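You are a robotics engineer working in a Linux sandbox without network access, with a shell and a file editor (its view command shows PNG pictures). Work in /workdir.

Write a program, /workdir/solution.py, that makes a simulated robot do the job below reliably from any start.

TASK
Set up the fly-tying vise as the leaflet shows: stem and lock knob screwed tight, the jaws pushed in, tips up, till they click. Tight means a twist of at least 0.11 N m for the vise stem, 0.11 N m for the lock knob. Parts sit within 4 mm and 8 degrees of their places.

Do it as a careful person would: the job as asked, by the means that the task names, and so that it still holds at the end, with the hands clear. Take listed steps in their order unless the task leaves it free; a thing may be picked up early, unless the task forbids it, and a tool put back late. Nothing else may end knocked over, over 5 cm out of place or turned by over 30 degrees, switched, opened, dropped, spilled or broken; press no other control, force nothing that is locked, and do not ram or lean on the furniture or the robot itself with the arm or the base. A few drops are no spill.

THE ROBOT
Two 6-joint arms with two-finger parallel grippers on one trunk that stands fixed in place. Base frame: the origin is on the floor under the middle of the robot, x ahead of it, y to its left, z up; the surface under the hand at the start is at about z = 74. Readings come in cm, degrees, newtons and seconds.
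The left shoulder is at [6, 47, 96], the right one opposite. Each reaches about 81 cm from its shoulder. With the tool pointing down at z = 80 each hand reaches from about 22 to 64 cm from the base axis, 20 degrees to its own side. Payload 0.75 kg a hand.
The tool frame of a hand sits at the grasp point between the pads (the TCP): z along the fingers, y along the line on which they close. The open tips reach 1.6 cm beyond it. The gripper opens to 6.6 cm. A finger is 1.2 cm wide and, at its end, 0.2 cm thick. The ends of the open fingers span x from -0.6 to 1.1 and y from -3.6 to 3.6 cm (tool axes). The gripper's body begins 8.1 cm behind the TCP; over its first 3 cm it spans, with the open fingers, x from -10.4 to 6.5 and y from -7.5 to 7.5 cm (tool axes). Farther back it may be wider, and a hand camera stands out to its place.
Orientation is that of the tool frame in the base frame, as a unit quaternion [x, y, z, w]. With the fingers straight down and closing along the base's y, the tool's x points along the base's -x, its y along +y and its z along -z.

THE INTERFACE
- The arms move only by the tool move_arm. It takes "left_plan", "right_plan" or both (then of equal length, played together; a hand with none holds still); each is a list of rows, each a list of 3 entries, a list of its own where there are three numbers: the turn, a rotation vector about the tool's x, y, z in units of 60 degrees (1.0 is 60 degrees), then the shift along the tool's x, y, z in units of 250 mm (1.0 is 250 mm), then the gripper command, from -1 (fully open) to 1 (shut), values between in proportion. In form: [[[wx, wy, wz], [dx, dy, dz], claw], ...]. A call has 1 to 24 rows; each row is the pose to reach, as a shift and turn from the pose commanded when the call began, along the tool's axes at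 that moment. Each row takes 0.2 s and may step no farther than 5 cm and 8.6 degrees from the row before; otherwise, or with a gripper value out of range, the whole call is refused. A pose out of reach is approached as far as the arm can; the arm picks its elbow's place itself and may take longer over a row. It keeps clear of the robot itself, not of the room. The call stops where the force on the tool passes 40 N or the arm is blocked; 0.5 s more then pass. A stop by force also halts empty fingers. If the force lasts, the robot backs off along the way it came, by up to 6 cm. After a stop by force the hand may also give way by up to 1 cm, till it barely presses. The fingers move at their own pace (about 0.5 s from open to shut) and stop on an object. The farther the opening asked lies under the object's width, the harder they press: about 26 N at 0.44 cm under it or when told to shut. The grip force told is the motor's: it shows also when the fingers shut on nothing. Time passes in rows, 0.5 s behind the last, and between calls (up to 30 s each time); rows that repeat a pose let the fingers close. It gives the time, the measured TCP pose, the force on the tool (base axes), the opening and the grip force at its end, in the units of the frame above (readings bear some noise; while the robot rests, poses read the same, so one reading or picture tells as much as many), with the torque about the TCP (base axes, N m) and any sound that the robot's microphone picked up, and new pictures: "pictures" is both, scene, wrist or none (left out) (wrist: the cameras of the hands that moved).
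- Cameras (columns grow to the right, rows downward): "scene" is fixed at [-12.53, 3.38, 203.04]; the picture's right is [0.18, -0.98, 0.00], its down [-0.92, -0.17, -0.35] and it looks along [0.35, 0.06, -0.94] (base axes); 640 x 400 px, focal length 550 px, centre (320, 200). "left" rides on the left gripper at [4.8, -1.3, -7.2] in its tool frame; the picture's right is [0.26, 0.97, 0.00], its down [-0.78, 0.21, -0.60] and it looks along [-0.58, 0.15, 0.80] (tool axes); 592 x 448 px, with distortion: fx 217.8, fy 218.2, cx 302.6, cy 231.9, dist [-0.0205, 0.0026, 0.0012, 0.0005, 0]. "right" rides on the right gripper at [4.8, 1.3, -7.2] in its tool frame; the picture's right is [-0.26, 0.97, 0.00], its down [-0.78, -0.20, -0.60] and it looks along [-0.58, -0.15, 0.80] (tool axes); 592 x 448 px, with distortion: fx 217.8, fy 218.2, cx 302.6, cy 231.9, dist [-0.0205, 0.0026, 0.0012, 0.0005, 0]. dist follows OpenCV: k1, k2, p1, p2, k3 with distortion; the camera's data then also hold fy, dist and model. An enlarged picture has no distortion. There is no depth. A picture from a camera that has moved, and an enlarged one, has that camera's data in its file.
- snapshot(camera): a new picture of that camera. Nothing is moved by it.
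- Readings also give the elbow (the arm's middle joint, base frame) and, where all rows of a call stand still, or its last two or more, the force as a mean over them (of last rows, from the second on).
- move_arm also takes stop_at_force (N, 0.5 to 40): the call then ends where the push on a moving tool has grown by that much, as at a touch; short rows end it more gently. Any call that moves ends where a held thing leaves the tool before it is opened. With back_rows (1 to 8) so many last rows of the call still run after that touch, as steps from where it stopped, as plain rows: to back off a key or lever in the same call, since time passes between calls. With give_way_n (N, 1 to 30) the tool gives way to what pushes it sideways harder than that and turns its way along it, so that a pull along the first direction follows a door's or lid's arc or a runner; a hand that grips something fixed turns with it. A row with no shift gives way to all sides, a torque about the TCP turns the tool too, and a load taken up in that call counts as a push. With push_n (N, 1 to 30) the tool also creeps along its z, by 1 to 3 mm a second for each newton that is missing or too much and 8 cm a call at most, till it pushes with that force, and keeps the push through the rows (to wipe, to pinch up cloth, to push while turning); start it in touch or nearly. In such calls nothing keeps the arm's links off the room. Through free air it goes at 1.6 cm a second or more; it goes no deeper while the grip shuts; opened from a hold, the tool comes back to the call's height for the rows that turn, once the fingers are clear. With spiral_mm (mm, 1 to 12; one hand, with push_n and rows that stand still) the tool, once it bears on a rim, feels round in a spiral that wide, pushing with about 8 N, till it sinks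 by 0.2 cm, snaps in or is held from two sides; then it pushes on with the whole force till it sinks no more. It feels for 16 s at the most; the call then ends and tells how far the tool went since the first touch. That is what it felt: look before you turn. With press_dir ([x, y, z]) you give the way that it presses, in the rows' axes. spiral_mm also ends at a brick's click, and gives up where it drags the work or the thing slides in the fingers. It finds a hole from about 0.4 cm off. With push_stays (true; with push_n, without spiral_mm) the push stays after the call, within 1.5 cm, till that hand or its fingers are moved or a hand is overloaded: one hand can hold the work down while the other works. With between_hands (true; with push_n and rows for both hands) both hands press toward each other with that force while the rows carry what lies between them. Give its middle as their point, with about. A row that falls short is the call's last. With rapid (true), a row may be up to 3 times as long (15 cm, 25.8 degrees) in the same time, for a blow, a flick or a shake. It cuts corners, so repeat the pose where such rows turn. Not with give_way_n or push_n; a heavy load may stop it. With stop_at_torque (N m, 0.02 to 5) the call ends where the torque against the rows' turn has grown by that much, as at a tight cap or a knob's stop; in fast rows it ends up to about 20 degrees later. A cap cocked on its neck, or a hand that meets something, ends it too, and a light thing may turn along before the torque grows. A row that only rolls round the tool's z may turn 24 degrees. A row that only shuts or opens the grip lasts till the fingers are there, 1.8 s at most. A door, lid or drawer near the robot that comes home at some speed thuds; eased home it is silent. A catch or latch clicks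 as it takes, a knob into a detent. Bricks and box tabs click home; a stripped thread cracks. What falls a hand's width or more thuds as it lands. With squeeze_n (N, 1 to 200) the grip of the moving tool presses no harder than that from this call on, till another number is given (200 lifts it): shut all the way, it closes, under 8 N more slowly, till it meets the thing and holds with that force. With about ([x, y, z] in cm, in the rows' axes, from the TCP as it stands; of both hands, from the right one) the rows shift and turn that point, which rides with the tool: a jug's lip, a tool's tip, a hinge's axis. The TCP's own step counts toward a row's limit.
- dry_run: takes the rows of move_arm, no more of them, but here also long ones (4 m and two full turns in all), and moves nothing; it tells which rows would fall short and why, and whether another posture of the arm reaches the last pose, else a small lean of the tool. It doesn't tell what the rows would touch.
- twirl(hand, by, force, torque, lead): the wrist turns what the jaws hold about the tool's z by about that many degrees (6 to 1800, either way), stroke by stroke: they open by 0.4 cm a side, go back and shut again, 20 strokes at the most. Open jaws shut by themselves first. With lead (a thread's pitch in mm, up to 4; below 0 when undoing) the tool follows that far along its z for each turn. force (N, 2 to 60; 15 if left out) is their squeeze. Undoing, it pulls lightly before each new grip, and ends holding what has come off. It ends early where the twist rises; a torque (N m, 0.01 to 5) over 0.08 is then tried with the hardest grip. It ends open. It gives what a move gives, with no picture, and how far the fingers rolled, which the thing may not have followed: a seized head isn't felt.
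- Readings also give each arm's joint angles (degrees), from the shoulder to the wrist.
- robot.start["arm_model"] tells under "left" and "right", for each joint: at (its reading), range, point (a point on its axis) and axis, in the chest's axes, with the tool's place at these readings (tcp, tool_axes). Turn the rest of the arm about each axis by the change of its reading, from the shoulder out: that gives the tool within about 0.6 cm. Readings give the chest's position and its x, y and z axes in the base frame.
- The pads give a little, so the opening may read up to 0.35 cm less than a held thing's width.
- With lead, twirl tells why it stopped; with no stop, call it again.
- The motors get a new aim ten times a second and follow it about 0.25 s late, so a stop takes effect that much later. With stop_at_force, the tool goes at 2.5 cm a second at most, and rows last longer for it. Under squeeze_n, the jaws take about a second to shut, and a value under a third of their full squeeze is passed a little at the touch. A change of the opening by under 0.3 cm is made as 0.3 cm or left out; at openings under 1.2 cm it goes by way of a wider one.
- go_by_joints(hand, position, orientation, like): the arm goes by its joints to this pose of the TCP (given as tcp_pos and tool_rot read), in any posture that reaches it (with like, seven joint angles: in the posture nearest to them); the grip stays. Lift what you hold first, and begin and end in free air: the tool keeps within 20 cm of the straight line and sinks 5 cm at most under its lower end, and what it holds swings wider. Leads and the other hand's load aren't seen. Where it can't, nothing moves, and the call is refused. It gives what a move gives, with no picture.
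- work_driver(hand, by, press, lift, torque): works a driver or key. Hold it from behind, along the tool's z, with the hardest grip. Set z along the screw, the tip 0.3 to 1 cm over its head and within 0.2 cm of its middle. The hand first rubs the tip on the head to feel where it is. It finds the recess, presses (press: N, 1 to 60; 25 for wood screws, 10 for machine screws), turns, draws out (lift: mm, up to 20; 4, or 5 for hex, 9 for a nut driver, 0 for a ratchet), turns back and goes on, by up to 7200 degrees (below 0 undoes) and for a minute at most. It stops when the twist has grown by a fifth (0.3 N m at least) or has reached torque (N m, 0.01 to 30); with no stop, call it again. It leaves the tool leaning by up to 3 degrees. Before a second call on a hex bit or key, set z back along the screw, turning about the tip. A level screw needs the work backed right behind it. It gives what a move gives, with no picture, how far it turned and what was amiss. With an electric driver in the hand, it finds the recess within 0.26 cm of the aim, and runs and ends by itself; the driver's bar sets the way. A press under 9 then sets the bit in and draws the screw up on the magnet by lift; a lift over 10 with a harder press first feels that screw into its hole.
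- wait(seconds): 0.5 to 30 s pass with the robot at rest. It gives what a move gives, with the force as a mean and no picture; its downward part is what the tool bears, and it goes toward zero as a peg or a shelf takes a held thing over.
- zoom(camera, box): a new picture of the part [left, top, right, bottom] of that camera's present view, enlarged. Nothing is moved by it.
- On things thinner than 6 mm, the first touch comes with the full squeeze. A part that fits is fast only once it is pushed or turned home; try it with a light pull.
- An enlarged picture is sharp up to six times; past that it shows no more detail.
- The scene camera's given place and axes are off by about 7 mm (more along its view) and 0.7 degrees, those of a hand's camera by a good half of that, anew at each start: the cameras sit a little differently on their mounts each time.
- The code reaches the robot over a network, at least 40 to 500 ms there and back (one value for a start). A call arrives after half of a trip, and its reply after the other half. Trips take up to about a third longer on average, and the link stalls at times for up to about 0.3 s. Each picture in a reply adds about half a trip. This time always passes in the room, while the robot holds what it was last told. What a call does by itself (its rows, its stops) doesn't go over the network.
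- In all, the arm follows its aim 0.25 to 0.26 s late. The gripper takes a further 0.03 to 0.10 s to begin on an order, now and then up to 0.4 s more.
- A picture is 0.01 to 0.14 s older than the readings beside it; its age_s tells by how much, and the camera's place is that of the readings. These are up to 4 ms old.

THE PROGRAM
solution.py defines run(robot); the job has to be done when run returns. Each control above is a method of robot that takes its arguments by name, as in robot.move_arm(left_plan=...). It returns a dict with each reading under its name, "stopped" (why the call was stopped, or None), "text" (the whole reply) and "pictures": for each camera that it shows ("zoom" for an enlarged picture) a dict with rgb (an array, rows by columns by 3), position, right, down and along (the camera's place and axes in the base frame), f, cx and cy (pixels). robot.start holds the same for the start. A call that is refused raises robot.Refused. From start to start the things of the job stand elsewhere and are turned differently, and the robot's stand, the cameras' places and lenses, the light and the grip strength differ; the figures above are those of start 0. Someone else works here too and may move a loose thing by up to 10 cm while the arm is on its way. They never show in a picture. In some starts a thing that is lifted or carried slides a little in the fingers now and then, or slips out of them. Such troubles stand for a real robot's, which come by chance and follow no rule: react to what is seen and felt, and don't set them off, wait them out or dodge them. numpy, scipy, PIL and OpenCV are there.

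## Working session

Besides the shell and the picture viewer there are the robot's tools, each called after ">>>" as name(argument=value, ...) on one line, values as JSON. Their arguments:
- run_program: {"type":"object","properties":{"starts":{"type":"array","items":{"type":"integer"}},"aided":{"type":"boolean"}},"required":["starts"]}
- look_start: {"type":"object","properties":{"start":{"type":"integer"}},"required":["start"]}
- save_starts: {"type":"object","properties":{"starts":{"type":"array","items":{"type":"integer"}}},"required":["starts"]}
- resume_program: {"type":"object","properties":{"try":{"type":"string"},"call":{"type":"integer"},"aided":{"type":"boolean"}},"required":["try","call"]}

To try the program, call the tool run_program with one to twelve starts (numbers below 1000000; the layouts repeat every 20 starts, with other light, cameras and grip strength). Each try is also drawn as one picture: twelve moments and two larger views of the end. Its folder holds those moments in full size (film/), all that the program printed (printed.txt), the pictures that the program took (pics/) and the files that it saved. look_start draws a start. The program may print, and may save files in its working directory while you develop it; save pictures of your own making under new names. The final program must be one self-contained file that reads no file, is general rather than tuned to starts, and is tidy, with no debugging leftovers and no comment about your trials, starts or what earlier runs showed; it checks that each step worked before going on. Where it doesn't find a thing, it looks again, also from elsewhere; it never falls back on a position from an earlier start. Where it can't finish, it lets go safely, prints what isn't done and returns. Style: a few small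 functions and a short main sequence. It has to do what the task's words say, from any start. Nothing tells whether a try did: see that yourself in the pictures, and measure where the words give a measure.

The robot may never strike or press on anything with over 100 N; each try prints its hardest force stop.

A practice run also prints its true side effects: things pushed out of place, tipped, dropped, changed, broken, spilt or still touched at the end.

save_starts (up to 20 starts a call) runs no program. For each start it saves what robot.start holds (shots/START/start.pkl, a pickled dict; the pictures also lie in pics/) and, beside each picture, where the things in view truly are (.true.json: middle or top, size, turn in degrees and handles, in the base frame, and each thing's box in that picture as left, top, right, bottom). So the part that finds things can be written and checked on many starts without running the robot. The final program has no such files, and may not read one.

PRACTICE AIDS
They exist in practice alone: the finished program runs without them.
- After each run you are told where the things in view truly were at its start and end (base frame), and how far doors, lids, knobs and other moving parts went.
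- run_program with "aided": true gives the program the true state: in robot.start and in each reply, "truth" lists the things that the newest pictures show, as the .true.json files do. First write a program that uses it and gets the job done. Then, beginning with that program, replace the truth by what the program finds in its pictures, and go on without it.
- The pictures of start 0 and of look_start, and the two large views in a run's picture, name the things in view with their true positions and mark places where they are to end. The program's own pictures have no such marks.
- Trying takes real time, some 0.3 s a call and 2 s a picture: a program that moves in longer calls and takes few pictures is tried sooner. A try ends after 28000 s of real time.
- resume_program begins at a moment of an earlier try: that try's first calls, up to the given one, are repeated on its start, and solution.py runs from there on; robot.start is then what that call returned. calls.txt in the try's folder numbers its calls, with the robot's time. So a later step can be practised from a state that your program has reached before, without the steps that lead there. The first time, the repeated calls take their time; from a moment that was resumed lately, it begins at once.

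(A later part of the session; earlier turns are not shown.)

```bash
cd /workdir; cat src/job.py
```

```text
# ---------------------------------------------------------------- looking about

OUTLOOKS = {"left": [(38, 15), (53, 15), (55, 38), (39, 42)], "right": [(38, -18), (52, -15), (51, 4), (37, 0)]}


def nearer(arms, spot):
    return min(arms, key=lambda arm: norm(spot - shoulder(arm.side)))


def survey(arms, wanted, outlooks=None):
    """Photographs the table from above, from new places each time, until the wanted things are found."""
    world = arms[0].world
    rounds = [{side: np.add(spots, by) for side, spots in OUTLOOKS.items()} for by in ((0, 0), (-5, 6), (5, -6))]
    for spots in [outlooks] * bool(outlooks) + rounds:
        pictures = []
        for arm in arms:
            for spot in spots.get(arm.side, ()):
                arm.other.travel(PARKED)
                if arm.face(np.r_[spot, TABLE_HEIGHT], 36):
                    pictures.append(arm.wide_picture())
                    world.keep(pictures[-1], f"view {len(pictures)}")
        if world.knows("pedestal"):
            arms[0].travel(PARKED)
            watch(arms[1], apply(world.pose("pedestal"), 12 * Z), 32)
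            pictures.append(arms[1].wide_picture())
        take_stock(world, pictures, wanted[-1] if world.knows("pedestal") else None)
        if all(map(world.knows, wanted)):
            return
    raise Trouble("not found: " + ", ".join(name for name in wanted if not world.knows(name)))


def watch(arm, spot, distance=24, tilts=(70, 60, 80, 50, 40)):
    """Has the free hand look at a spot from the side, across the other camera's line of sight."""
    world = arm.world
    sight = unit(spot - world.pose(arm.other.side + " camera")[:3, 3])
    ring, azimuths = spot + circle(1.6, 0, sides=6), heading(spot - shoulder(arm.side)) + np.arange(-60, 61, 15)

    def dislike(eye):
        blockers = [(frame(-eye[:3]) @ pose, solids) for pose, solids in world.obstacles([arm.side, "stem", "table"])]
        return 1.5 * (unit(spot - eye[:3]) @ sight) ** 2 + hidden(ring - eye[:3], blockers).mean()

    return arm.face(spot, distance, tilts, azimuths, dislike)


def read_square(arm, yaws):
    """Looks closely at the stem's square to learn which of some turns it is near, and how near."""
    world = arm.world
    top = apply(world.pose("stem"), 15.8 * Z)
    arm.other.park()
    watch(arm, top, 19, (50, 40, 60, 30, 15))
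    if not arm.look("stem", at=top, margin=3):
        raise Trouble("the stem is not where it was")
    trials = []
    for yaw in yaws:
        trial = world.fork()
        trial.value["stem"] = world.value["stem"] @ turn(Z, yaw)
        trial.loosen("stem", doubt(0.02, 0, 0.02, 6), own_axes=True)
        trials.append((trial.fit(arm.latest, "stem") or 1, trial))
    log('square', [(round(float(m), 2), round(wrap(heading(t.pose('stem')[:3, 0]), 90))) for m, t in trials], truth('stem'))  #dev
    world.__dict__ = min(trials, key=lambda trial: trial[0])[1].__dict__


def place_of(world, name, short=0.0):
    """Where a part is to be set, or that far short of it, turned about its axis no more than it has to be."""
    goal, pose = seat(world, name) @ frame(-PLACES[name][1] * short), world.pose(name)
    yaw = heading((inv(goal) @ aligning(pose[:3, 2], goal[:3, 2]) @ pose)[:3, 0])
    return goal @ turn(Z, yaw - wrap(yaw, PERIODS.get(name, 360)))


def miss(world, name):
    """How far a part is off its place, along and about the axes of that place, in cm and degrees."""
    return offset(np.eye(4), inv(place_of(world, name)) @ world.pose(name)) * np.repeat([1, 180 / np.pi], 3)


def sunk(world, name):
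    """How deep a part is in its seat, or minus one if it is beside it."""
    (_, way, run), off = PLACES[name], miss(world, name)[:3]
    return off @ way + run if norm(np.cross(off, way)) < 0.3 + 0.03 * run else -1


# ---------------------------------------------------------------- taking and laying down

def approach(arm, name, grasp):
    """Brings the open hand round a part, looking on the way."""
    world = arm.world
    arm.other.park()
    arm.set_gap(HANDLES[name][1] + SPREAD)
    arm.travel(world.pose(name) @ grasp @ shift(z=-7))
    for back in 3, 0:
        if not arm.look(name) and not (world.parent[name] == "pedestal" and arm.look("pedestal")):
            raise Trouble("the " + name + " is not where it was")
        arm.slide(world.pose(name) @ grasp @ shift(z=-back))
    arm.settle(world.pose(name) @ grasp, 0.25)


def holds(arm, name):
    return -0.55 < arm.gap - HANDLES[name][1] < 0.3


def grip(arm, name):
    """Shuts the hand on a part, which then lies squarely between the fingers."""
    world, (points, _, sides) = arm.world, HANDLES[name]
    arm.set_gap(0)
    arm.rest()
    log('grip', name, arm.gap, (inv(arm.pose) @ world.pose(name))[:3, 3])  #dev
    if not holds(arm, name):
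        raise Trouble("the grip on the " + name + " missed")
    pose = inv(arm.pose) @ world.pose(name)
    handle = min(apply(pose, points), key=norm)
    across = pose[:3, :3] @ (pose[1, :3] * ([1, 1, 0] if len(sides) > 2 else Y))
    pose = frame(handle * [1, 0, 1]) @ aligning(across, Y) @ frame(-handle) @ pose
    spread = np.r_[0.15, 0.07, 0.15, np.radians([1.2, 3, 1.2])]
    world.put(name, arm.pose @ pose, spread, arm.side, apply(arm.pose, handle))


def take(arms, name, goals):
    """Grips a part with the hand that can best bring it to one of the goals. Gives that arm, or None."""
    world = arms[0].world
    ends = [world.pose(name) @ flip for flip in [np.eye(4), shift(z=6.5) @ UPSIDE_DOWN][:1 + (name == "sleeve")]]
    plans = [(*choose(arm, name, pose, *goals), arm, pose) for arm in arms for pose in ends]
    cost, grasp, _, arm, pose = min(plans, key=lambda plan: plan[0])
    if grasp is None:
        return None
    log('plan', name, arm.side, '%.2f' % cost, grasp[:3, 3], 'tilt %.0f' % (angle(-grasp[:3, 2], Z) * np.sign(-grasp[2, 0])))  #dev
    if pose is not ends[0]:
        world.put(name, pose, doubt(0.4, 3), world.parent[name])
    approach(arm, name, grasp)
    grip(arm, name)
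    return arm


def fetch(arms, name):
    """Takes up a part for the vise; if no hand can bring it there at once, it is first laid down more handily."""
    world = arms[0].world
    if name == "stem":
        read_square(nearer(arms, world.pose(name)[:3, 3]), range(0, 90, 15))
    arm = direct = take(arms, name, goals_for(world, name))
    if not direct:
        places = spare_places(arms, name)
        arm = take(arms, name, places)
    if not arm:
        raise Trouble("there is no way to take the " + name)
    arm.slide(shift(z=3) @ arm.pose)
    arm.look(name)
    if not direct:
        lay_aside(arm, name, places)


def hand_for(arm, name, goal):
    """The tool pose that brings a held part to a goal."""
    return goal @ inv(arm.world.value[name])


def let_go(arm, name, parent, spread):
    world = arm.world
    world.attach(name, parent)
    arm.set_gap(HANDLES[name][1] + SPREAD)
    arm.rest()
    world.loosen(name, spread)
    arm.slide(arm.pose @ shift(z=-6))


def lay_aside(arm, name, places):
    """Lays a held part down in one of some spare places."""
    goal = choose(arm, name, None, *places)[2]
    if goal is None:
        raise Trouble("there is no place to lay the " + name + " down")
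    log('aside', name, err(np.eye(4), goal))  #dev
    arm.other.travel(PARKED)
    arm.travel(hand_for(arm, name, shift(z=3) @ goal))
    arm.look(name)
    arm.slide(hand_for(arm, name, shift(z=-0.3) @ goal), 4)
    let_go(arm, name, "table", doubt(0.2, 4, 0.2, 4))
    if not arm.look(name):
        raise Trouble("the " + name + " has rolled away")


def draw_near(arm):
    """Slides the pedestal towards the arm if the hand could not stand upright over the top of the stem."""
    world, start = arm.world, arm.world.pose("pedestal")
    out = (start[:3, 3] - shoulder(arm.side)) * [1, 1, 0]
    if norm(out) < FARTHEST:
        return
    pull = unit(out) * (FARTHEST - 0.7) - out
    grasp = choose(arm, "pedestal", start, *only(frame(pull) @ start))[1]
    if grasp is None:
        raise Trouble("the pedestal is out of reach")
    approach(arm, "pedestal", grasp)
    arm.set_gap(0)
    begin = aim = arm.pose
    for _ in range(3):
        left = (pull - offset(begin, arm.pose)[:3]) * [1, 1, 0]
        if norm(left) > 0.4:
            arm.slide(frame(left) @ aim, 4, aim)
            aim = frame(left) @ aim
    arm.slide(arm.pose, 4, aim)
    moved = offset(begin, arm.pose)[:3] * [1, 1, 0]
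    arm.set_gap(HANDLES["pedestal"][1] + SPREAD)
    arm.rest()
    world.put("pedestal", frame(moved) @ world.pose("pedestal"), doubt(0.3, 0, 0, 8))
    arm.slide(arm.pose @ shift(z=-7))
    if not arm.look("pedestal"):
        raise Trouble("the pedestal is not where it was drawn")
    log('pulled', pull, moved, true_rel())  #dev


# ---------------------------------------------------------------- setting parts on the vise

def inspect(arm, name):
    """Both cameras look closely at where a held part meets the vise. Tells whether either saw the part."""
    world = arm.world
    for looker in arm, arm.other:
        world.loosen(looker.side, doubt(0.08, 0.1))
    world.loosen(name, doubt(0.04, 0.3))
    world.loosen("pedestal", doubt(0.08, 0, 0, 0.5))
    return any([looker.look(name, MATES[name], at=world.pose(name)[:3, 3], margin=4) for looker in (arm.other, arm)])


def mate(arm, name):
    """Pecks with a held part at the mouth of its seat until it has gone in."""
    world, trim, (_, way, run) = arm.world, np.zeros(3), PLACES[name]
    enough, level = min(0.7 * run, 0.45), way[2] == 0

    def goal(depth, lift=0.0):
        aside = frame(place_of(world, name)[:3, :3] @ trim + lift * Z)
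        return hand_for(arm, name, aside @ place_of(world, name, run - depth))

    def push(depths, lifts, shakes, newtons):
        forces = np.outer(np.minimum(newtons, 4 if level else 7), place_of(world, name)[:3, :3] @ way)
        arm.creep(list(map(goal, depths, lifts)), shakes, forces)
        inspect(arm, name)
        log('peck', name, miss(world, name), 'sunk %.2f' % sunk(world, name), 'trim', trim, LAST[arm.side + '_contact_force'], true_rel(name))  #dev
        return sunk(world, name)

    for _ in range(8):
        arm.slide(goal(-0.9), 5)
        if not inspect(arm, name):
            raise Trouble("the " + name + " is not in the hand")
        arm.settle(goal(-0.9), 0.6)
        depth = push(np.minimum(np.arange(14) * 0.15 - 1, 0.25), np.zeros(14),
                     np.r_[np.linspace(2.6, 0.7, 6), 0, [1.2] * 6, 0], np.clip(np.arange(14) * 1.5 - 12, 0, 4))
        if -0.5 < depth < enough:
            lifts = level * np.array([1, 2, 3, 2, 1, 0, -1, -2, -1, 0, 0]) * 0.12 * -np.sign(miss(world, name)[2])
            depth = push([0.3] * 11, lifts, [2] * 10 + [0], np.linspace(4, 7, 11))
        if depth > enough:
            return
        trim -= 0.35 * np.clip(miss(world, name)[:3], -0.6, 0.6) * (way == 0)
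    raise Trouble("the " + name + " does not go in")


def wiggle(arm, name, goal):
    """Frees a part that has caught on a shoulder of the stem, by turning it to and fro under a light push."""
    arm.creep([arm.pose] * 2, np.zeros(2))
    inspect(arm, name)
    here = shift(z=(arm.world.pose(name) - goal)[2, 3]) @ goal
    yaws = np.r_[0, 0, 3, 6, 2, -2, -6, -3, 2, 5, 0, -4, 0, 0]
    arm.creep([hand_for(arm, name, here @ turn(Z, yaw)) for yaw in yaws], np.r_[np.full(13, 2.2), 0],
              np.outer(np.minimum(np.arange(14), 6), -Z))
    log('wiggle', name, miss(arm.world, name), arm.force, true_rel(name))  #dev


def guide(arm, name, goal):
    """Takes a held part down the stem to a goal, slowly past the shoulders, with a slight shake."""
    world, catches = arm.world, 0
    while catches < 4:
        start, stride = world.pose(name), 0.9 if sunk(world, name) < 3.6 else 7
        drop = (start - goal)[2, 3]
        end = shift(z=max(drop - stride, 0)) @ goal
        shares = np.r_[np.linspace(0, 1, min(int(distance(start, end) / 0.4) + 3, 22)), 1, 1]
        arm.creep([hand_for(arm, name, nudge(start, s * offset(start, end))) for s in shares],
                  np.r_[np.full(len(shares) - 1, 1.2), 0])
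        log('guide', name, miss(world, name), arm.force)  #dev
        if drop < stride:
            return
        if (start - world.pose(name))[2, 3] < 0.3 * stride:
            catches += 1
            wiggle(arm, name, goal)
    raise Trouble("the " + name + " catches on the stem")


def amiss(world, name, slack=1.0):
    off = miss(world, name)
    return off[2] > 0.3 * slack or abs(off[5]) > SWIVELS.get(name, 6) * slack


def lay(arm, name, short=0.0):
    """Takes a part down the stem to its place, or that far short of it, sets it right by sight and lets go."""
    world = arm.world
    guide(arm, name, place_of(world, name, short or -0.3))
    watch(arm.other, place_of(world, name, short + 1)[:3, 3])
    for _ in range(0 if short else 4):
        off = miss(world, name)
        world.put(name, place_of(world, name, off[2]) @ turn(Z, off[5]), doubt(0.03, 1, 0.15, 2), "pedestal")
        world.loosen("pedestal", doubt(0.1, 0, 0, 1))
        for looker in arm.other, arm:
            looker.look(name, "pedestal")
        world.attach(name, arm.side)
        log('lay', name, miss(world, name), LAST[arm.side + '_contact_force'], true_rel(name))  #dev
        if not amiss(world, name, 0.5):
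            break
        guide(arm, name, place_of(world, name, -0.5))
    let_go(arm, name, "pedestal", doubt(0.1, 2, 1 if short else 0.2, 2))
    if not any([looker.look(name, "pedestal") for looker in (arm.other, arm)]):
        raise Trouble("the " + name + " has not stayed where it was laid")
    log('laid', name, miss(world, name), true_rel(name))  #dev


def steady(arm):
    """Grips the vise high on its stem, by the cradle or the sleeve. Gives the name of the part gripped."""
    world = arm.world
    plans = [(*choose(arm, name, world.pose(name), *only(world.pose(name))), name) for name in ("cradle", "sleeve")]
    cost, grasp, _, name = min(plans, key=lambda plan: plan[0] + 0.7 * (plan[3] == "sleeve"))
    if grasp is None:
        raise Trouble("the vise cannot be steadied")
    log('steady', name, arm.side, '%.2f' % cost, grasp[:3, 3], 'tilt %.0f' % (angle(-grasp[:3, 2], Z) * np.sign(-grasp[2, 0])))  #dev
    approach(arm, name, grasp)
    arm.set_gap(0)
    arm.rest()
    if not holds(arm, name):
        raise Trouble("the grip on the " + name + " missed")
    return name


def click(arm):
    """Pushes the held jaws home, harder and harder, while the other hand holds against that."""
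    world, holder, (_, way, run) = arm.world, arm.other, PLACES["jaws"]
    inward = place_of(world, "jaws")[:3, :3] @ way
    for _ in range(5):
        left = run - sunk(world, "jaws")
        if 0.35 < left < run:
            arm.creep([hand_for(arm, "jaws", place_of(world, "jaws", max(left - 0.5, 0)))] * 8, [1.5] * 7 + [0], 3 * inward)
            inspect(arm, "jaws")
            log('slide', miss(world, 'jaws'), arm.force, true_rel('jaws'))  #dev
    held = steady(holder)
    checkpoint([arm, holder][::-HANDED[arm.side]], 'steadied')  #dev
    poses = {holder: holder.pose, arm: arm.pose}

    def press(newtons, jolt=1.1):
        push = arm.bearable(newtons * inward, 6.3 + 0.075 * newtons)
        against = holder.bearable(-push * (1.1 if norm(push) > newtons - 1 else jolt), 6.5) - min(2 * newtons, 11) * Z
        heard = holder.creep([poses[holder]] * 3, np.zeros(3), against)["text"]
        heard += arm.creep([poses[arm]] * 5, [1.5] * 4 + [0], push)["text"]
        log('press', newtons, push, arm.force, '|', against, holder.force, '|', err(poses[arm], arm.pose), err(poses[holder], holder.pose), true_rel('jaws'))  #dev
        return "snap" in heard

    for newtons, jolt in zip([4, 8, 11, *range(13, 28)], itertools.cycle([0.7, 1.3])):
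        if press(newtons, jolt):
            world.fastened.add("jaws")
            break
    for newtons in [*range(newtons - 4, 0, -4), 0]:
        press(newtons)
    let_go(holder, held, "pedestal", doubt(0.02, 0.5, 0.1, 4))
    let_go(arm, "jaws", "pedestal", doubt(0.2, 2))
    world.loosen("pedestal", doubt(0.3, 0, 0, 3))
    if "jaws" not in world.fastened:
        raise Trouble("the jaws do not click")


def set_in(arm, name):
    """Carries a held part to the vise and sets it on."""
    world, (_, way, run) = arm.world, PLACES[name]
    goal = choose(arm, name, None, *goals_for(world, name))[2]
    if goal is None:
        raise Trouble("the " + name + " lies badly in the hand")
    short = round(-way @ (inv(seat(world, name)) @ goal)[:3, 3], 1)
    arm.travel(hand_for(arm, name, goal @ frame(way * (short - run - 2.5))))
    if name == "stem":
        read_square(arm.other, [-7, 0, 7])
    watch(arm.other, place_of(world, name, run + 0.4)[:3, 3])
    for looker in arm.other, arm:
        looker.look(*dict.fromkeys([name, MATES[name], "pedestal"]))
    mate(arm, name)
    checkpoint([arm, arm.other][::-HANDED[arm.side]], name + '_in')  #dev
    if name in THREADS:
        arm.rest()
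        arm.slide(arm.pose)
        let_go(arm, name, "pedestal", doubt(0.05, 1, 0.1, 4))
    elif name == "jaws":
        click(arm)
    else:
        lay(arm, name, short)


# ---------------------------------------------------------------- screwing

# For each threaded part: the heights of the hand and of the tight part over the table, its width, lead and travel,
# and the number of small steps by which it is turned on once it resists.
THREADS = {"stem": (19.0, 1.8, 0.8, 0.125, 0.5, 4), "knob": (20.65, 18.55, 2.38, 0.1, 0.6, 12)}
FARTHEST = 55.2


def straddle(arm, name):
    """Brings the open hand down over a threaded part that sits in its place."""
    world, (height, _, width, *_), guide_part = arm.world, THREADS[name], "head" if name == "knob" else name

    def spot(below=0):
        return apply(world.pose(guide_part), (height - below - world.value[guide_part][2, 3]) * Z)

    def grasp():
        options = spun(frame(spot()) @ pointing(heading(world.pose(guide_part)[:3, 0]), 0), range(0, 360, 90))
        return options[np.abs(arm.joints_for(options)[:, 5]).argmin()]

    arm.travel(PARKED)
    watch(arm.other, spot(1))
    if not arm.other.look(*dict.fromkeys([name, guide_part]), at=spot(1), margin=3):
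        raise Trouble("the " + name + " has not stayed in its seat")
    arm.other.park()
    arm.set_gap(width + SPREAD)
    arm.travel(grasp() @ shift(z=-3.5))
    for back in 2, 0:
        arm.look(guide_part, "pedestal", at=spot(2), margin=5)
        arm.settle(grasp() @ shift(z=-back))
    log('straddle', err(grasp(), arm.pose), miss(world, name), true_rel(name))  #dev


def square_yaw(arm):
    """How far the square that the hand is tightening has yet to turn to face along the pedestal."""
    return wrap(heading((inv(arm.world.pose("pedestal")) @ arm.pose)[:3, 1]) + 3, 90)


def tighten(arm, name):
    """Turns a part home stroke by stroke, in short steps where it may come tight. Gives how far, if it did come tight."""
    world, (_, home, width, lead, travel, steps), sign = arm.world, THREADS[name], HANDED[arm.side]
    free, posture = (360 * travel / lead - 70) * (world.value[name][2, 3] > home + 0.55 * travel), arm.joints
    arm.play(arm.command_for(posture, 0)[None])
    idle = np.median([arm.roll(degrees) for degrees in (-30, 10, 10, 10)][1:])
    arm.set_gap(0)
    if abs(arm.gap - width + 0.1) > 0.25:
        raise Trouble("the grip on the " + name + " missed")
    turned = twist = strained = 0
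    while strained < steps and twist < (0.23 if name == "stem" and square_yaw(arm) > 3 else 0.18):
        if turned > 360 * travel / lead + 700:
            raise Trouble("the " + name + " does not come tight")
        if sign * arm.aim[5] > 150:
            arm.set_gap(width + 1.4)
            arm.roll(-270)
            arm.hold(posture, 0.7)
            arm.set_gap(0)
        step = min(165 - sign * arm.aim[5], max(free - turned, 14 if twist < 0.07 else 4))
        twist = arm.roll(step) - idle
        turned, strained = turned + step, (strained + 1) * (twist > 0.1)
        log('turn %.0f twist %.2f idle %.2f lag %.1f gap %.2f z %.2f' % (turned, twist, idle, (arm.aim - arm.joints)[5], arm.gap, arm.pose[2, 3]))  #dev
    arm.set_gap(width + SPREAD)
    arm.rest()
    return turned


def screw(arm, name):
    """Screws a part tight. If it came tight early, it has to be seen to be down."""
    world, (height, home, _, lead, travel, *_) = arm.world, THREADS[name]
    straddle(arm, name)
    checkpoint([arm, arm.other], name + '_straddled')  #dev
    early = tighten(arm, name) < 300 * travel / lead
    pose = world.pose("pedestal") @ shift(z=home) @ turn(Z, square_yaw(arm))
    log('hand yaw %.1f' % square_yaw(arm))  #dev
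    world.put(name, pose, doubt(0.02, 0.1, 0.3 if early else 0.03, 4), "pedestal")
    world.loosen("pedestal", doubt(0.3, 0, 0, 3))
    arm.slide(shift(z=3) @ arm.pose)
    arm.look("pedestal", "stem")
    arm.travel(PARKED)
    top = apply(world.pose("pedestal"), (height - 1) * Z)
    watch(arm.other, top)
    arm.other.look("pedestal", "stem")
    seen = arm.other.look(name, at=top, margin=3)
    log('tight', name, early, seen, rel(world, name), true_rel(name, 'head', 'dish', 'cradle'))  #dev
    if not early or seen and world.value[name][2, 3] < home + 0.3:
        world.fastened.add(name)


# ---------------------------------------------------------------- the job

def free_hands(arms, name):
    """Lets go safely of whatever is held, and backs both hands away."""
    world = arms[0].world
    for arm in arms:
        arm.ease()
    for arm in sorted(arms, key=lambda arm: world.parent.get(name) == arm.side):
        if world.parent.get(name) == arm.side and holds(arm, name):
            if sunk(world, name) > 0.3:
                let_go(arm, name, "pedestal", STRAYS["pedestal"])
            else:
                arm.slide(frame(world.pose("pedestal")[:3, :3] @ PLACES[name][1] * -2) @ arm.pose)
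                lay_aside(arm, name, spare_places(arms, name))
        elif arm.clearance(arm.joints[None]) < 2.5:
            arm.set_gap(max(arm.gap + 0.8, HANDLES[name][1] + SPREAD))
            arm.slide(arm.pose @ shift(z=-5))


def examine(arms, name):
    """Looks from above and from the side how a part sits on the vise. Tells whether it was seen there."""
    world, (left, right) = arms[0].world, arms
    middle = apply(world.pose("pedestal"), [4, 0, 11])
    right.park()
    left.face(middle, 28)
    watch(right, middle, 30)
    world.loosen("pedestal", doubt(0.2, 0, 0, 2))
    seen = [arm.look("pedestal", "stem", at=middle, margin=11) for arm in arms]
    return any(seen) and discover(world, [arm.latest for arm in arms], name, [trials_on_vise])


def recover(arms, name):
    """After some trouble, frees the hands and finds out anew where the part and the things round it are."""
    world, outlooks = arms[0].world, None
    free_hands(arms, name)
    if world.parent.get(name) == "pedestal" and (name in world.fastened or examine(arms, name)):
        return
    if world.knows(name):
        spot = world.pose(name)[:3, 3]
        outlooks = {nearer(arms, spot).side: [spot[:2] + [0, 5], spot[:2] - [0, 5]]}
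    world.parent.pop(name, None)
    survey(arms, ["pedestal", name], outlooks)


def advance(arms, name):
    """Takes the next step for a part, by where it is now. Tells whether it is done."""
    world, where = arms[0].world, arms[0].world.parent[name]
    if name in world.fastened:
        return True
    if where == "table":
        if name == "stem":
            draw_near(arms[0])
        fetch(arms, name)
    elif where in HANDED:
        set_in(arms[where == "right"], name)
    elif name in THREADS:
        screw(arms[0], name)
    elif name == "jaws" or amiss(world, name):
        arm = take(arms, name, only(place_of(world, name)))
        if not arm:
            raise Trouble("the " + name + " cannot be reached to set it right")
        click(arm) if name == "jaws" else lay(arm, name)
    else:
        return True
    return False


def install(arms, name):
    """Works on a part until it is done, and goes on after troubles."""
    troubles = []
    for _ in range(20):
        try:
            if troubles[-1:] == [True] or not all(map(arms[0].world.knows, ("pedestal", name))):
                recover(arms, name)
            troubles.append(False)
            checkpoint(arms, '%s_%d' % (name, len(troubles)))  #dev
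            if advance(arms, name):
                return
        except Trouble as trouble:
            log('TROUBLE', trouble); print('TROUBLE', trouble)  #dev
            troubles.append(True)
            if sum(troubles) > 5:
                raise
    raise Trouble("the " + name + " keeps ending up amiss")


def review(arms, name):
    """Looks whether a part that turns freely on the stem still points the right way, and sets it right."""
    examine(arms, name)
    log('review', name, miss(arms[0].world, name), true_rel(name))  #dev
    install(arms, name)


def run(robot):
    world = World()
    arms = [Arm(robot, world, side) for side in HANDED]
    arms[0].other, arms[1].other = arms[::-1]
    steps = [(install, name) for name in PLACES] + [(review, name) for name in SWIVELS]
    with contextlib.suppress(Trouble):
        survey(arms, list(RESTS))
    try:
        while steps:
            steps[0][0](arms, steps[0][1])
            steps.pop(0)
    except Trouble as trouble:
        print(f"Stopped: {trouble}. Not done:", ", ".join(f"{step.__name__} the {name}" for step, name in steps))
        with contextlib.suppress(Trouble):
            free_hands(arms, steps[0][1])
    for arm in arms:
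        with contextlib.suppress(Trouble):
            arm.park()
    log('END', true_rel(*PLACES))  #dev
```

>>> run_program(starts=[0,4], aided=true)

```text
start 0: the program ran to its end; ended at 744 s after 428 calls; force stops 0; side effects: none; picture: runs/034_start0/film.png
truly, at the start (base frame, cm): vise pedestal middle [41.8, 15.5, 75.4], turned 6.0 degrees; clippings dish middle [31.7, 41.0, 75.8], turned -59.0 degrees; spacer sleeve middle [45.4, 0.1, 74.9], turned 92.0 degrees; bobbin cradle middle [43.2, 32.5, 76.5], turned -161.0 degrees; rotary head middle [30.9, -1.3, 75.9], turned 76.0 degrees; vise stem middle [38.0, -9.5, 83.8], turned -90.0 degrees; lock knob middle [37.4, -19.4, 74.7], turned 163.0 degrees; vise jaws middle [38.3, 42.2, 77.2], turned 98.0 degrees; leaflet middle [62.1, 16.3, 87.3], turned -88.0 degrees; vise stem board middle [34.0, -4.5, 75.0], turned -90.0 degrees; vise jaws board middle [32.8, 39.6, 74.9], turned -59.0 degrees
truly, at the end (base frame, cm): vise pedestal middle [41.9, 15.8, 75.4], turned 7.0 degrees; clippings dish middle [42.2, 16.1, 79.6], turned 4.0 degrees; spacer sleeve middle [45.9, 16.3, 83.9], turned -147.0 degrees; bobbin cradle middle [43.1, 21.8, 89.3], turned -63.0 degrees; rotary head middle [46.2, 17.7, 91.4], turned 170.0 degrees; vise stem middle [45.9, 16.3, 84.6], turned -90.0 degrees; lock knob middle [45.9, 16.3, 93.3], turned 5.0 degrees; vise jaws middle [39.7, 16.3, 92.0], turned -101.0 degrees; vise jaws board middle [32.8, 39.6, 74.9], turned -59.0 degrees
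wall 876 cpu 126

start 4: the program ran to its end; ended at 871 s after 528 calls; force stops 2, the hardest at 42 N; side effects: none; picture: runs/034_start4/film.png
truly, at the start (base frame, cm): vise pedestal middle [40.6, 4.7, 75.4], turned 167.0 degrees; clippings dish middle [42.6, 31.1, 75.8], turned -61.0 degrees; spacer sleeve middle [32.1, -6.3, 74.9], turned -92.0 degrees; bobbin cradle middle [38.2, 26.7, 77.2], turned -61.0 degrees; rotary head middle [40.9, -11.3, 75.9], turned 76.0 degrees; vise stem middle [48.0, -19.5, 83.8], turned -90.0 degrees; lock knob middle [39.0, -24.5, 75.0], turned 75.0 degrees; vise jaws middle [49.1, 32.1, 77.2], turned 110.0 degrees; vise stem board middle [44.0, -14.5, 75.0], turned -90.0 degrees; vise jaws board middle [43.6, 29.7, 74.9], turned -61.0 degrees; leaflet middle [71.0, 0.0, 87.3], turned -89.0 degrees
truly, at the end (base frame, cm): vise pedestal middle [40.4, 4.5, 75.4], turned 168.0 degrees; clippings dish middle [40.2, 4.5, 79.6], turned 167.0 degrees; spacer sleeve middle [36.5, 5.4, 83.9], turned 74.0 degrees; bobbin cradle middle [39.3, -0.1, 89.3], turned 117.0 degrees; rotary head middle [35.9, 4.1, 91.4], turned -20.0 degrees; vise stem middle [36.5, 5.4, 84.6], turned -101.0 degrees; lock knob middle [36.5, 5.4, 93.3], turned 57.0 degrees; vise jaws middle [42.6, 4.0, 92.0], turned 68.0 degrees; vise jaws board middle [43.6, 29.7, 74.9], turned -61.0 degrees
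TROUBLE the dish has not stayed where it was laid
TROUBLE the knob is not where it was
TROUBLE the right arm was stopped: stopped in row 4 (right hand): the force on the tool passed its limit at 42 N (the readings are from after the stop); the commanded pose is now the measured one
TROUBLE the right arm was stopped: stopped in row 1 (right hand): the force on the tool passed its limit at 41 N (the readings are from after the stop); the commanded pose is now the measured one
TROUBLE the cradle is not where it was
wall 1031 cpu 144
```

```bash
cd /workdir; cat src/arm.py src/plan.py
```

```text
# ---------------------------------------------------------------- moving and looking

PLAY, SAG = np.array([0.3, 0.72, 0.48, 0.22, 0.15, 0.22]), np.array([0, 1.3, 0.9, 0, 0, 0])
STIFFNESS, SIDEWAYS = np.array([1.3, 3.5, 4.0, 0.8, 1.4, 0.5]), np.array([True, False, False, True, False, True])
PARKED, OPEN = np.array([10.0, -25, 110, 0, 85, 10]), 6.6


def read_pose(reply, side):
    return frame(reply[side + "_tcp_pos"], Rotation.from_quat(reply[side + "_tool_rot"]).as_matrix())


def camera_pose(data):
    return frame(data["position"], Rotation.from_matrix(np.c_[data["right"], data["down"], data["along"]]).as_matrix())


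def pointing(azimuth, tilt):
    """The tool turned down and then tilted towards an azimuth, with its camera on the lower side."""
    return turn(Z, azimuth) @ turn(Y, 180 - tilt)


def densified(path, step):
    pieces = [np.linspace(a, b, int(np.abs(b - a).max() / step) + 2)[1:] for a, b in zip(path, path[1:])]
    return np.vstack([path[0], *pieces])


def strides(poses):
    """The distances and angles from each pose to the next."""
    turns = Rotation.from_matrix(poses[:, :3, :3])
    return norm(np.diff(poses[:, :3, 3], axis=0), axis=1), np.degrees((turns[:-1].inv() * turns[1:]).magnitude())


class Arm:
    """One arm. Poses given to it are true ones: its errors, sag and friction are made up for."""

    def __init__(self, robot, world, side):
        self.robot, self.world, self.side, self.lens = robot, world, side, robot.start["pictures"][side]
        self.mount = inv(read_pose(robot.start, side)) @ camera_pose(self.lens)
        self.lag, self.claw, self.wood, self.other, self.latest = np.zeros(6), -1.0, None, None, None
        world.add_hand(side, self.mount)
        self.read(robot.start)
        self.aim = self.command_for(self.joints, self.lag)

    @property
    def pose(self):
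        return self.world.pose(self.side)

    def read(self, reply):
        joints = np.delete(reply[self.side + "_joint angles"], 2)
        self.joints = sharpened(self.side, joints, read_pose(reply, self.side))
        self.gap, self.force = reply[self.side + "_finger_gap"], np.array(reply[self.side + "_contact_force"])
        self.world.hand_read(self.side, self.joints, self.gap)

    def command_for(self, joints, lag):
        return joints + lag - SAG * leverage(self.side, joints)

    def joints_for(self, poses):
        true = joint_angles(self.side, poses)
        return true - self.world.joint_errors(self.side, true - self.world.joint_errors(self.side, true))

    def rows(self, commands):
        steps = inv(hand_pose(self.side, self.aim)) @ hand_pose(self.side, commands)
        turns = Rotation.from_matrix(steps[:, :3, :3]).as_rotvec(degrees=True)
        return [[(t / 60).tolist(), (s / 25).tolist(), self.claw] for t, s in zip(turns, steps[:, :3, 3])]

    def play(self, commands):
        try:
            reply = self.robot.move_arm(**{self.side + "_plan": self.rows(commands)}, pictures="none")
        except self.robot.Refused as refusal:
            raise Trouble(f"a move was refused: {refusal}") from None
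        self.read(reply)
        self.aim = np.copy(self.joints if reply["stopped"] or "out of reach" in reply["text"] else commands[-1])
        if reply["stopped"]:
            raise Trouble(f"the {self.side} arm was stopped: {reply['stopped']}")
        return reply

    def rest(self):
        """Takes it that the hand hangs free, so that what it is off its command is friction and sag alone."""
        self.lag = np.clip((self.aim - self.command_for(self.joints, 0) + self.lag) / 2, -PLAY, PLAY)
        self.aim = self.command_for(self.joints, self.lag)

    def leads(self, path):
        """How far the command has to lead each joint along a path to overcome its friction."""
        lags = [self.lag]
        for move in np.diff(path, axis=0):
            lags.append(np.clip(lags[-1] + 8 * move, -PLAY, PLAY))
        self.lag = lags[-1]
        return np.array(lags)

    def commands(self, path, speed):
        """Joint commands along a path, one a row."""
        path = densified(path, 0.2)
        commands = densified(np.vstack([self.aim, self.command_for(path, self.leads(path))]), 0.3)
        cm, degrees = strides(hand_pose(self.side, commands))
        effort = np.cumsum(np.maximum(cm / (speed / 5), degrees / min(7.5, speed)))
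        return commands[1:][np.searchsorted(effort, np.linspace(0, effort[-1], int(effort[-1]) + 2)[1:])]

    def follow(self, path, speed=21, touching=False):
        commands = self.commands(path, speed)
        for part in np.array_split(commands, len(commands) // 24 + 1):
            self.play(part)
        if not touching:
            self.rest()

    def straight(self, start, goal):
        """The postures along a straight line near the present pose."""
        twist = offset(start, goal)
        shares = np.linspace(0, 1, int(norm(twist * np.repeat([1, 20], 3))) + 2)
        return self.joints_for(np.array([nudge(start, s * twist - self.world.value[self.side]) for s in shares]))

    def slide(self, goal, speed=8, start=None):
        """Moves straight to a pose. With a start, the hand is in touch and its command goes on from there."""
        path = self.straight(self.pose if start is None else start, goal)
        if np.abs(np.diff(path, axis=0)).max() > 40:
            raise Trouble("the wrist is at the end of its travel")
        return self.follow(path, speed, touching=start is not None)

    def lean(self, forces):
        """How far the commands have to lead the soft joints for the hand to push with these forces."""
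        here, *others = neighbours(self.side, self.joints)
        return np.dot(forces, np.transpose([(other - here)[:3, 3] for other in others])) / np.radians(10) / STIFFNESS

    def creep(self, poses, shakes, forces=0 * Z):
        """Goes through near poses, one a row, while a shake frees the joints that set the hand sideways of friction."""
        path = self.joints_for(np.array([nudge(pose, -self.world.value[self.side]) for pose in poses]))
        lags = self.leads(np.vstack([self.joints, path]))[1:]
        onward = np.clip(12 * np.diff(path, axis=0, prepend=path[:1]), -1, 1)
        lags[:, SIDEWAYS] = (PLAY * (onward + (shakes * np.resize([1, -1], len(path)))[:, None]))[:, SIDEWAYS]
        self.lag = lags[-1]
        return self.play(self.command_for(path, lags) + self.lean(forces))

    def settle(self, goal, within=0.15):
        """Brings the free hand to a near pose as exactly as it can."""
        for _ in range(4):
            miss = distance(self.pose, goal)
            if miss > 1.2:
                self.slide(goal)
            elif miss > within:
                self.creep([goal] * 7, np.r_[np.linspace(2.6, 0.7, 6), 0])
                self.rest()

    def roll(self, degrees):
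        """Turns the hand about its own axis by the last joint alone. Gives the twist then felt about the upright."""
        turns = np.linspace(0, degrees, int(abs(degrees) / 23) + 2)[1:]
        return self.play(self.aim + np.outer(turns, np.eye(6)[5] * HANDED[self.side]))[self.side + "_wrist_torque"][2]

    def hold(self, joints, share=1.0):
        """Moves the command by a share of what the arm is off a posture, except for the last joint."""
        self.play((self.aim + share * (joints - self.joints) * (np.arange(6) < 5))[None])

    def bearable(self, force, reach):
        """A force cut down so that the command leads the hand by no more than reach; else it would count as blocked."""
        here, ahead = hand_pose(self.side, self.joints + np.outer([0, 1], self.lean(force)))[:, :3, 3]
        return force * reach / max(norm(ahead - here), reach)

    def ease(self):
        """Gives way until the hand no longer pushes on anything."""
        self.play(self.aim[None])
        for _ in range(8):
            if norm(self.force) > 7:
                self.play((self.aim + self.lean(4 * unit(self.force)))[None])
        self.rest()

    def set_gap(self, gap):
        self.claw = float(np.clip(1 - 2 * gap / OPEN, -1, 1))
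        self.play(self.aim[None])

    def clearance(self, path, most=3.0):
        """How near the hand, its load and the forearm come to anything along a path of postures."""
        world, load = self.world, self.world.riders(self.side)
        points = np.vstack([hand_cloud(round(self.gap, 1))]
                           + [apply(inv(self.pose) @ world.pose(name), cloud(SHAPES[name])) for name in load])
        return self.room(hand_pose(self.side, path + world.joint_errors(self.side, path)), points, load, most)

    def room(self, poses, points, ignored=(), most=3.0):
        world = self.world
        most = clearance(np.vstack([apply(pose, points) for pose in poses]), world.obstacles([self.side, *ignored]), most)
        for thin in {"stem", "cradle"}.intersection(world.things()).difference(ignored):
            rods = apply(world.pose(thin), cloud(SHAPES[thin]))
            most = clearance(rods, [(pose, HAND_BODY) for pose in poses], most + 0.4) - 0.4
        return most

    def travel(self, pose_or_joints):
        """Goes through free air by the joints, lifting and drawing in the arm as far as is needed."""
        goal = pose_or_joints if pose_or_joints.ndim == 1 else self.joints_for(pose_or_joints)
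        if np.abs(self.joints - goal).max() < 1.5:
            return
        wanted, routes = min(2.5, self.clearance(np.array([self.joints, goal])) - 0.3), []
        for lift, fold in (0, 0), (6, 0), (12, 0), (14, 10), (22, 5), (30, 20), (42, 20), (55, 35):
            ups = np.clip([self.joints, goal] + np.array([0, -lift, fold, 0, 0, 0]), LOWEST - 3, HIGHEST + 3)
            path = np.array([self.joints, *ups, goal])
            routes.append((self.clearance(densified(path, 2.5)), path))
            if routes[-1][0] >= wanted:
                break
        room, path = max(routes, key=lambda route: route[0])
        if room < min(wanted, 0):
            raise Trouble("there is no free way for the " + self.side + " arm")
        for _ in range(3):
            self.follow(path)
            path = np.array([self.joints, goal])
            if np.abs(path[0] - goal).max() < 1.5:
                break

    def park(self):
        if not self.world.riders(self.side):
            self.travel(PARKED)

    def face(self, target, distance, tilts=(0, 15, 30, 45), azimuths=range(-90, 91, 15), dislike=None):
        """Points the camera at a spot from a handy direction. Tells whether there was one."""
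        ways = list(itertools.product(tilts, azimuths))
        poses = np.array([frame(target) @ pointing(a, t) @ shift(1, 0, 7 - distance) for t, a in ways])
        joints = self.joints_for(poses)
        cost = strain(joints) + np.abs(joints - self.joints).max(1) / 300 + [tilts.index(t) / 6 for t, _ in ways]
        cost += [dislike(pose @ self.mount[:, 3]) for pose in poses] if dislike else 0
        for k in np.argsort(cost)[:min(25, np.isfinite(cost).sum())]:
            if self.clearance(joints[k][None]) > 2.5:
                self.travel(joints[k])
                return True
        return False

    def picture(self, points):
        """A picture enlarged to just take in the points."""
        lens, seen = self.lens, apply(inv(self.world.pose(self.side + " camera")), points)
        size = np.array(lens["rgb"].shape[1::-1])
        pixels = np.clip([lens["cx"], lens["cy"]] + lens["f"] * seen[:, :2] / np.maximum(seen[:, 2:], 1), 0, size)
        half = size / 2 * np.clip((np.ptp(pixels, axis=0) / size).max(), 0.18, 1)
        middle = np.clip((pixels.min(0) + pixels.max(0)) / 2, half, size - half)
        box = np.r_[middle - half, middle + half].round().astype(int).tolist()
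        data = self.robot.zoom(camera=self.side, box=box)["pictures"]["zoom"]
        self.joints = sharpened(self.side, self.joints, camera_pose(data) @ inv(self.mount))
        self.world.hand_read(self.side, self.joints, self.gap)
        first = self.wood is None
        self.wood = wood_colour(data["rgb"]) if first else self.wood
        self.latest = Picture(self.side, data, self.wood)
        if first:
            self.world.fit(self.latest, self.side)
        return self.latest

    def wide_picture(self):
        return self.picture(apply(self.pose, block((-1.5, 6), (-5, 5), (0, 1.6))))

    def look(self, *names, at=None, margin=1.5):
        """Takes a picture of a thing, or of a spot, and fits what shows. Tells whether the first thing fitted."""
        world = self.world
        spots = np.vstack([apply(world.pose(name), CORNERS[name]) for name in names]) if at is None else at[None]
        picture = self.picture((spots[:, None] + margin * np.vstack([np.eye(3), -np.eye(3)])).reshape(-1, 3))
        fitted = [world.track(picture, name) for name in names]
        for other in RESTS if at is None else ():
            if world.knows(other) and other not in (*names, "leaflet"):
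                world.fit(picture, other, 0.3)
        return fitted[0]
# ---------------------------------------------------------------- choosing grasps

# For each part: the points at which it is gripped, its width there, and the sides from which the hand may come.
HANDLES = {"pedestal": ([2.3 * Z], 2.76, ANY_WAY), "stem": ([4.5 * Z, 6.5 * Z, 8.5 * Z], 1.2, ANY_WAY),
           "dish": ([Z], 2.2, ANY_WAY), "sleeve": ([5.5 * Z, 4 * Z], 1.8, ANY_WAY), "cradle": ([Z], 2.18, ANY_WAY),
           "head": ([1.1 * Z + 0.3 * X], 2.34, (0, 180)), "knob": ([Z], 2.38, ANY_WAY), "jaws": ([3.9 * X], 1.52, (0, 180))}
TILTS = [sign * tilt for tilt in (0, 12, 24, 34, 42, 50, 58, 66, 75, 90, 105, 120, 135, 150, 165) for sign in (1, -1)][1:]
SPREAD = 1.6
# For each part, in the leaflet's order: where it is set on its host, the way it goes in, and for how far.
PLACES = {"stem": (shift(z=2.3) @ turn(Z, -4), -Z, 0.5), "dish": (shift(z=4.6), -Z, 14.8),
          "sleeve": (shift(z=6.6), -Z, 12.8), "cradle": (shift(z=13.1) @ turn(Z, -50), -Z, 6.3),
          "head": (shift(z=14.6), -Z, 3.0), "knob": (shift(z=17.35), -Z, 0.3), "jaws": (shift(1.58, 0, 1.1), -X, 2.0)}
HOSTS = {name: "pedestal" for name in PLACES} | {"head": "stem", "knob": "stem", "jaws": "head"}
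MATES = {name: "stem" for name in PLACES} | {"stem": "pedestal", "knob": "head", "jaws": "head"}
PERIODS = {"stem": 90, "sleeve": 1, "knob": 1}
# The parts that turn freely on the stem, and by how many degrees they may be off.
SWIVELS = {"dish": 5, "cradle": 3.5}


def seat(world, name):
    return world.pose(HOSTS[name]) @ PLACES[name][0]


def spun(pose, yaws=ANY_WAY):
    return products([pose], [turn(Z, yaw) for yaw in yaws])


@functools.cache
def grasps(name):
    """Tool poses in the part's frame, and what speaks against each."""
    points, _, sides = HANDLES[name]
    poses = products([frame(point) for point in points], spun(np.eye(4), sides), [pointing(0, t) for t in TILTS],
                     [shift(-0.2, 0, -depth) for depth in (0, 0.5, 0.9, 1.15)])
    lever, blind = norm(poses[:, :3, 3], axis=1), poses[:, 2, 0] > 0.3
    costs = np.resize([0, 0.05, 0.15, 0.5], len(poses)) + 0.08 * lever + 0.35 * blind
    on_rest = (poses[:, 2, 3] + (poses[:, 2, :3] @ HAND_CORNERS.T).min(1) < -0.58) & (name == "jaws")
    return poses, np.where(on_rest, np.inf, costs)


def effort(arm, poses):
    """How awkward tool poses are for an arm; endless where it can't take them."""
    lowest = poses[..., 2, 3] + (poses[..., 2, :3] @ HAND_CORNERS.T).min(-1) - arm.world.pose("table")[2, 3]
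    joints = joint_angles(arm.side, poses) - arm.world.value[arm.side + " errors"][:6]
    return strain(joints) + np.where((lowest > 0.25) & (poses[..., 2, 2] < 0.2), 0, np.inf)


def room_to_grip(arm, name, grasp, pose, entry):
    """How freely the hand gets to and from a part at this pose, and holds it at the entry pose."""
    world, (points, width, _), hand = arm.world, HANDLES[name], pose @ grasp
    open_hand, limbs = hand_cloud(width + SPREAD), [s for s in SHAPES[name] if s.gap(np.array(points)).min() > 0.95]
    room = min(clearance(apply(grasp, open_hand), [(np.eye(4), SHAPES[name])], 0.6) + 0.1,
               clearance(apply(grasp, hand_cloud(width)), [(np.eye(4), limbs)], 0.6) + 0.1)
    if name in SWIVELS and world.parent.get("head") == "pedestal":
        room = min(room, clearance(apply(hand, hand_cloud(width)), [(world.pose("head"), SHAPES["head"])]) - 0.4)
    for poses in [hand], [hand @ shift(z=-3), hand @ shift(z=-7), entry @ grasp]:
        if room > 0:
            room = arm.room(poses, open_hand, [name] + [arm.other.side] * (not world.riders(arm.other.side)), room)
    return room


def choose(arm, name, start, goals, entries, goal_costs):
    """The best way for an arm to bring a part to one of the goals, each by way of its entry pose.

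    The part is taken at start, or is in the hand if that is None. Gives the cost, the grasp and the goal."""
    if start is None:
        options, costs, needed = inv(arm.world.value[name])[None], np.zeros(1), -0.15
    else:
        (options, costs), needed = grasps(name), 0
        costs = costs + effort(arm, start @ options) + 0.3 * effort(arm, start @ options @ shift(z=-7))
    options, costs = options[costs < np.inf], costs[costs < np.inf]
    ends = [effort(arm, poses[:, None] @ options) for poses in (goals, entries)]
    totals = costs + np.maximum(*ends) + np.reshape(goal_costs, (-1, 1))
    rooms, best = {}, (np.inf, None, None)

    def room(grasp, pose, entry):
        key = (np.round(pose @ grasp, 1) + 0).tobytes()
        if key not in rooms:
            rooms[key] = room_to_grip(arm, name, grasp, pose, entry)
        return rooms[key]

    for g, k in zip(*np.divmod(np.argsort(totals, axis=None), max(len(options), 1))):
        if totals[g, k] >= best[0] or len(rooms) > (3000 if best[1] is None else 600):
            break
        least = 0.7 if start is None else room(options[k], start, start)
        least = min(least, room(options[k], goals[g], entries[g])) if least > needed else least
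        cost = totals[g, k] + 0.7 - least + 12 * max(0, 0.25 - least)
        if least > needed and cost < best[0]:
            best = cost, options[k], goals[g]
    return best


def only(goal):
    return goal[None], goal[None], 0


def goals_for(world, name):
    """The poses in which a part may be let go on the vise, their entry poses, and what speaks against each."""
    (_, way, run), shorts = PLACES[name], np.array([0, 4, 6, 8] if name == "dish" else [0])
    places = spun(seat(world, name), range(0, 360, max(PERIODS.get(name, 360), 15)))
    goals, entries = [products(places, [frame(-way * short) for short in by]) for by in (shorts, 0 * shorts + run + 1)]
    return goals, entries, np.resize(0.6 * np.sqrt(shorts), len(goals))


def spare_places(arms, name):
    """Clear places to lay a part down, each with how hard it is to bring it to the vise from there, like goals_for."""
    world, poses, costs = arms[0].world, [], []
    others = world.obstacles([name, *HANDED, "table", "stem board", "jaws board"])
    spots = sorted(itertools.product(range(30, 54, 3), range(-14, 30, 3), [0]), key=lambda s: norm(np.subtract(s, (35, 2, 0))))
    for rest in RESTS[name][0]:
        corners, found = apply(rest, CORNERS[name]), 0
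        rest = frame(-corners.mean(0) * [1, 1, 0] - corners[:, 2].min() * Z) @ rest
        for spot in spots:
            level = {world.height_at(point) for point in spot + circle(np.ptp(corners, axis=0)[:2].max() / 2 + 1, 0, sides=8)}
            turned = products([frame(spot + max(level) * Z)], spun(np.eye(4), range(0, 360, 45)), [rest])
            if found < 3 and len(level) == 1 and clearance(np.vstack([apply(p, CORNERS[name]) for p in turned]), others, 4) > 3:
                found += 1
                for pose in turned:
                    if name not in ROUND or abs(rest[2, 2]) < 0.9 or not np.allclose(pose[:3, 3], poses[-1][:3, 3] if poses else 0):
                        onward = min(choose(arm, name, pose, *goals_for(world, name))[0] for arm in arms)
                    poses.append(pose)
                    costs.append(min(onward, 6) + angle(pose[:3, 2], Z) / 60)
    poses = np.reshape(poses, (-1, 4, 4))
    return poses, shift(z=3) @ poses, np.array(costs)
```

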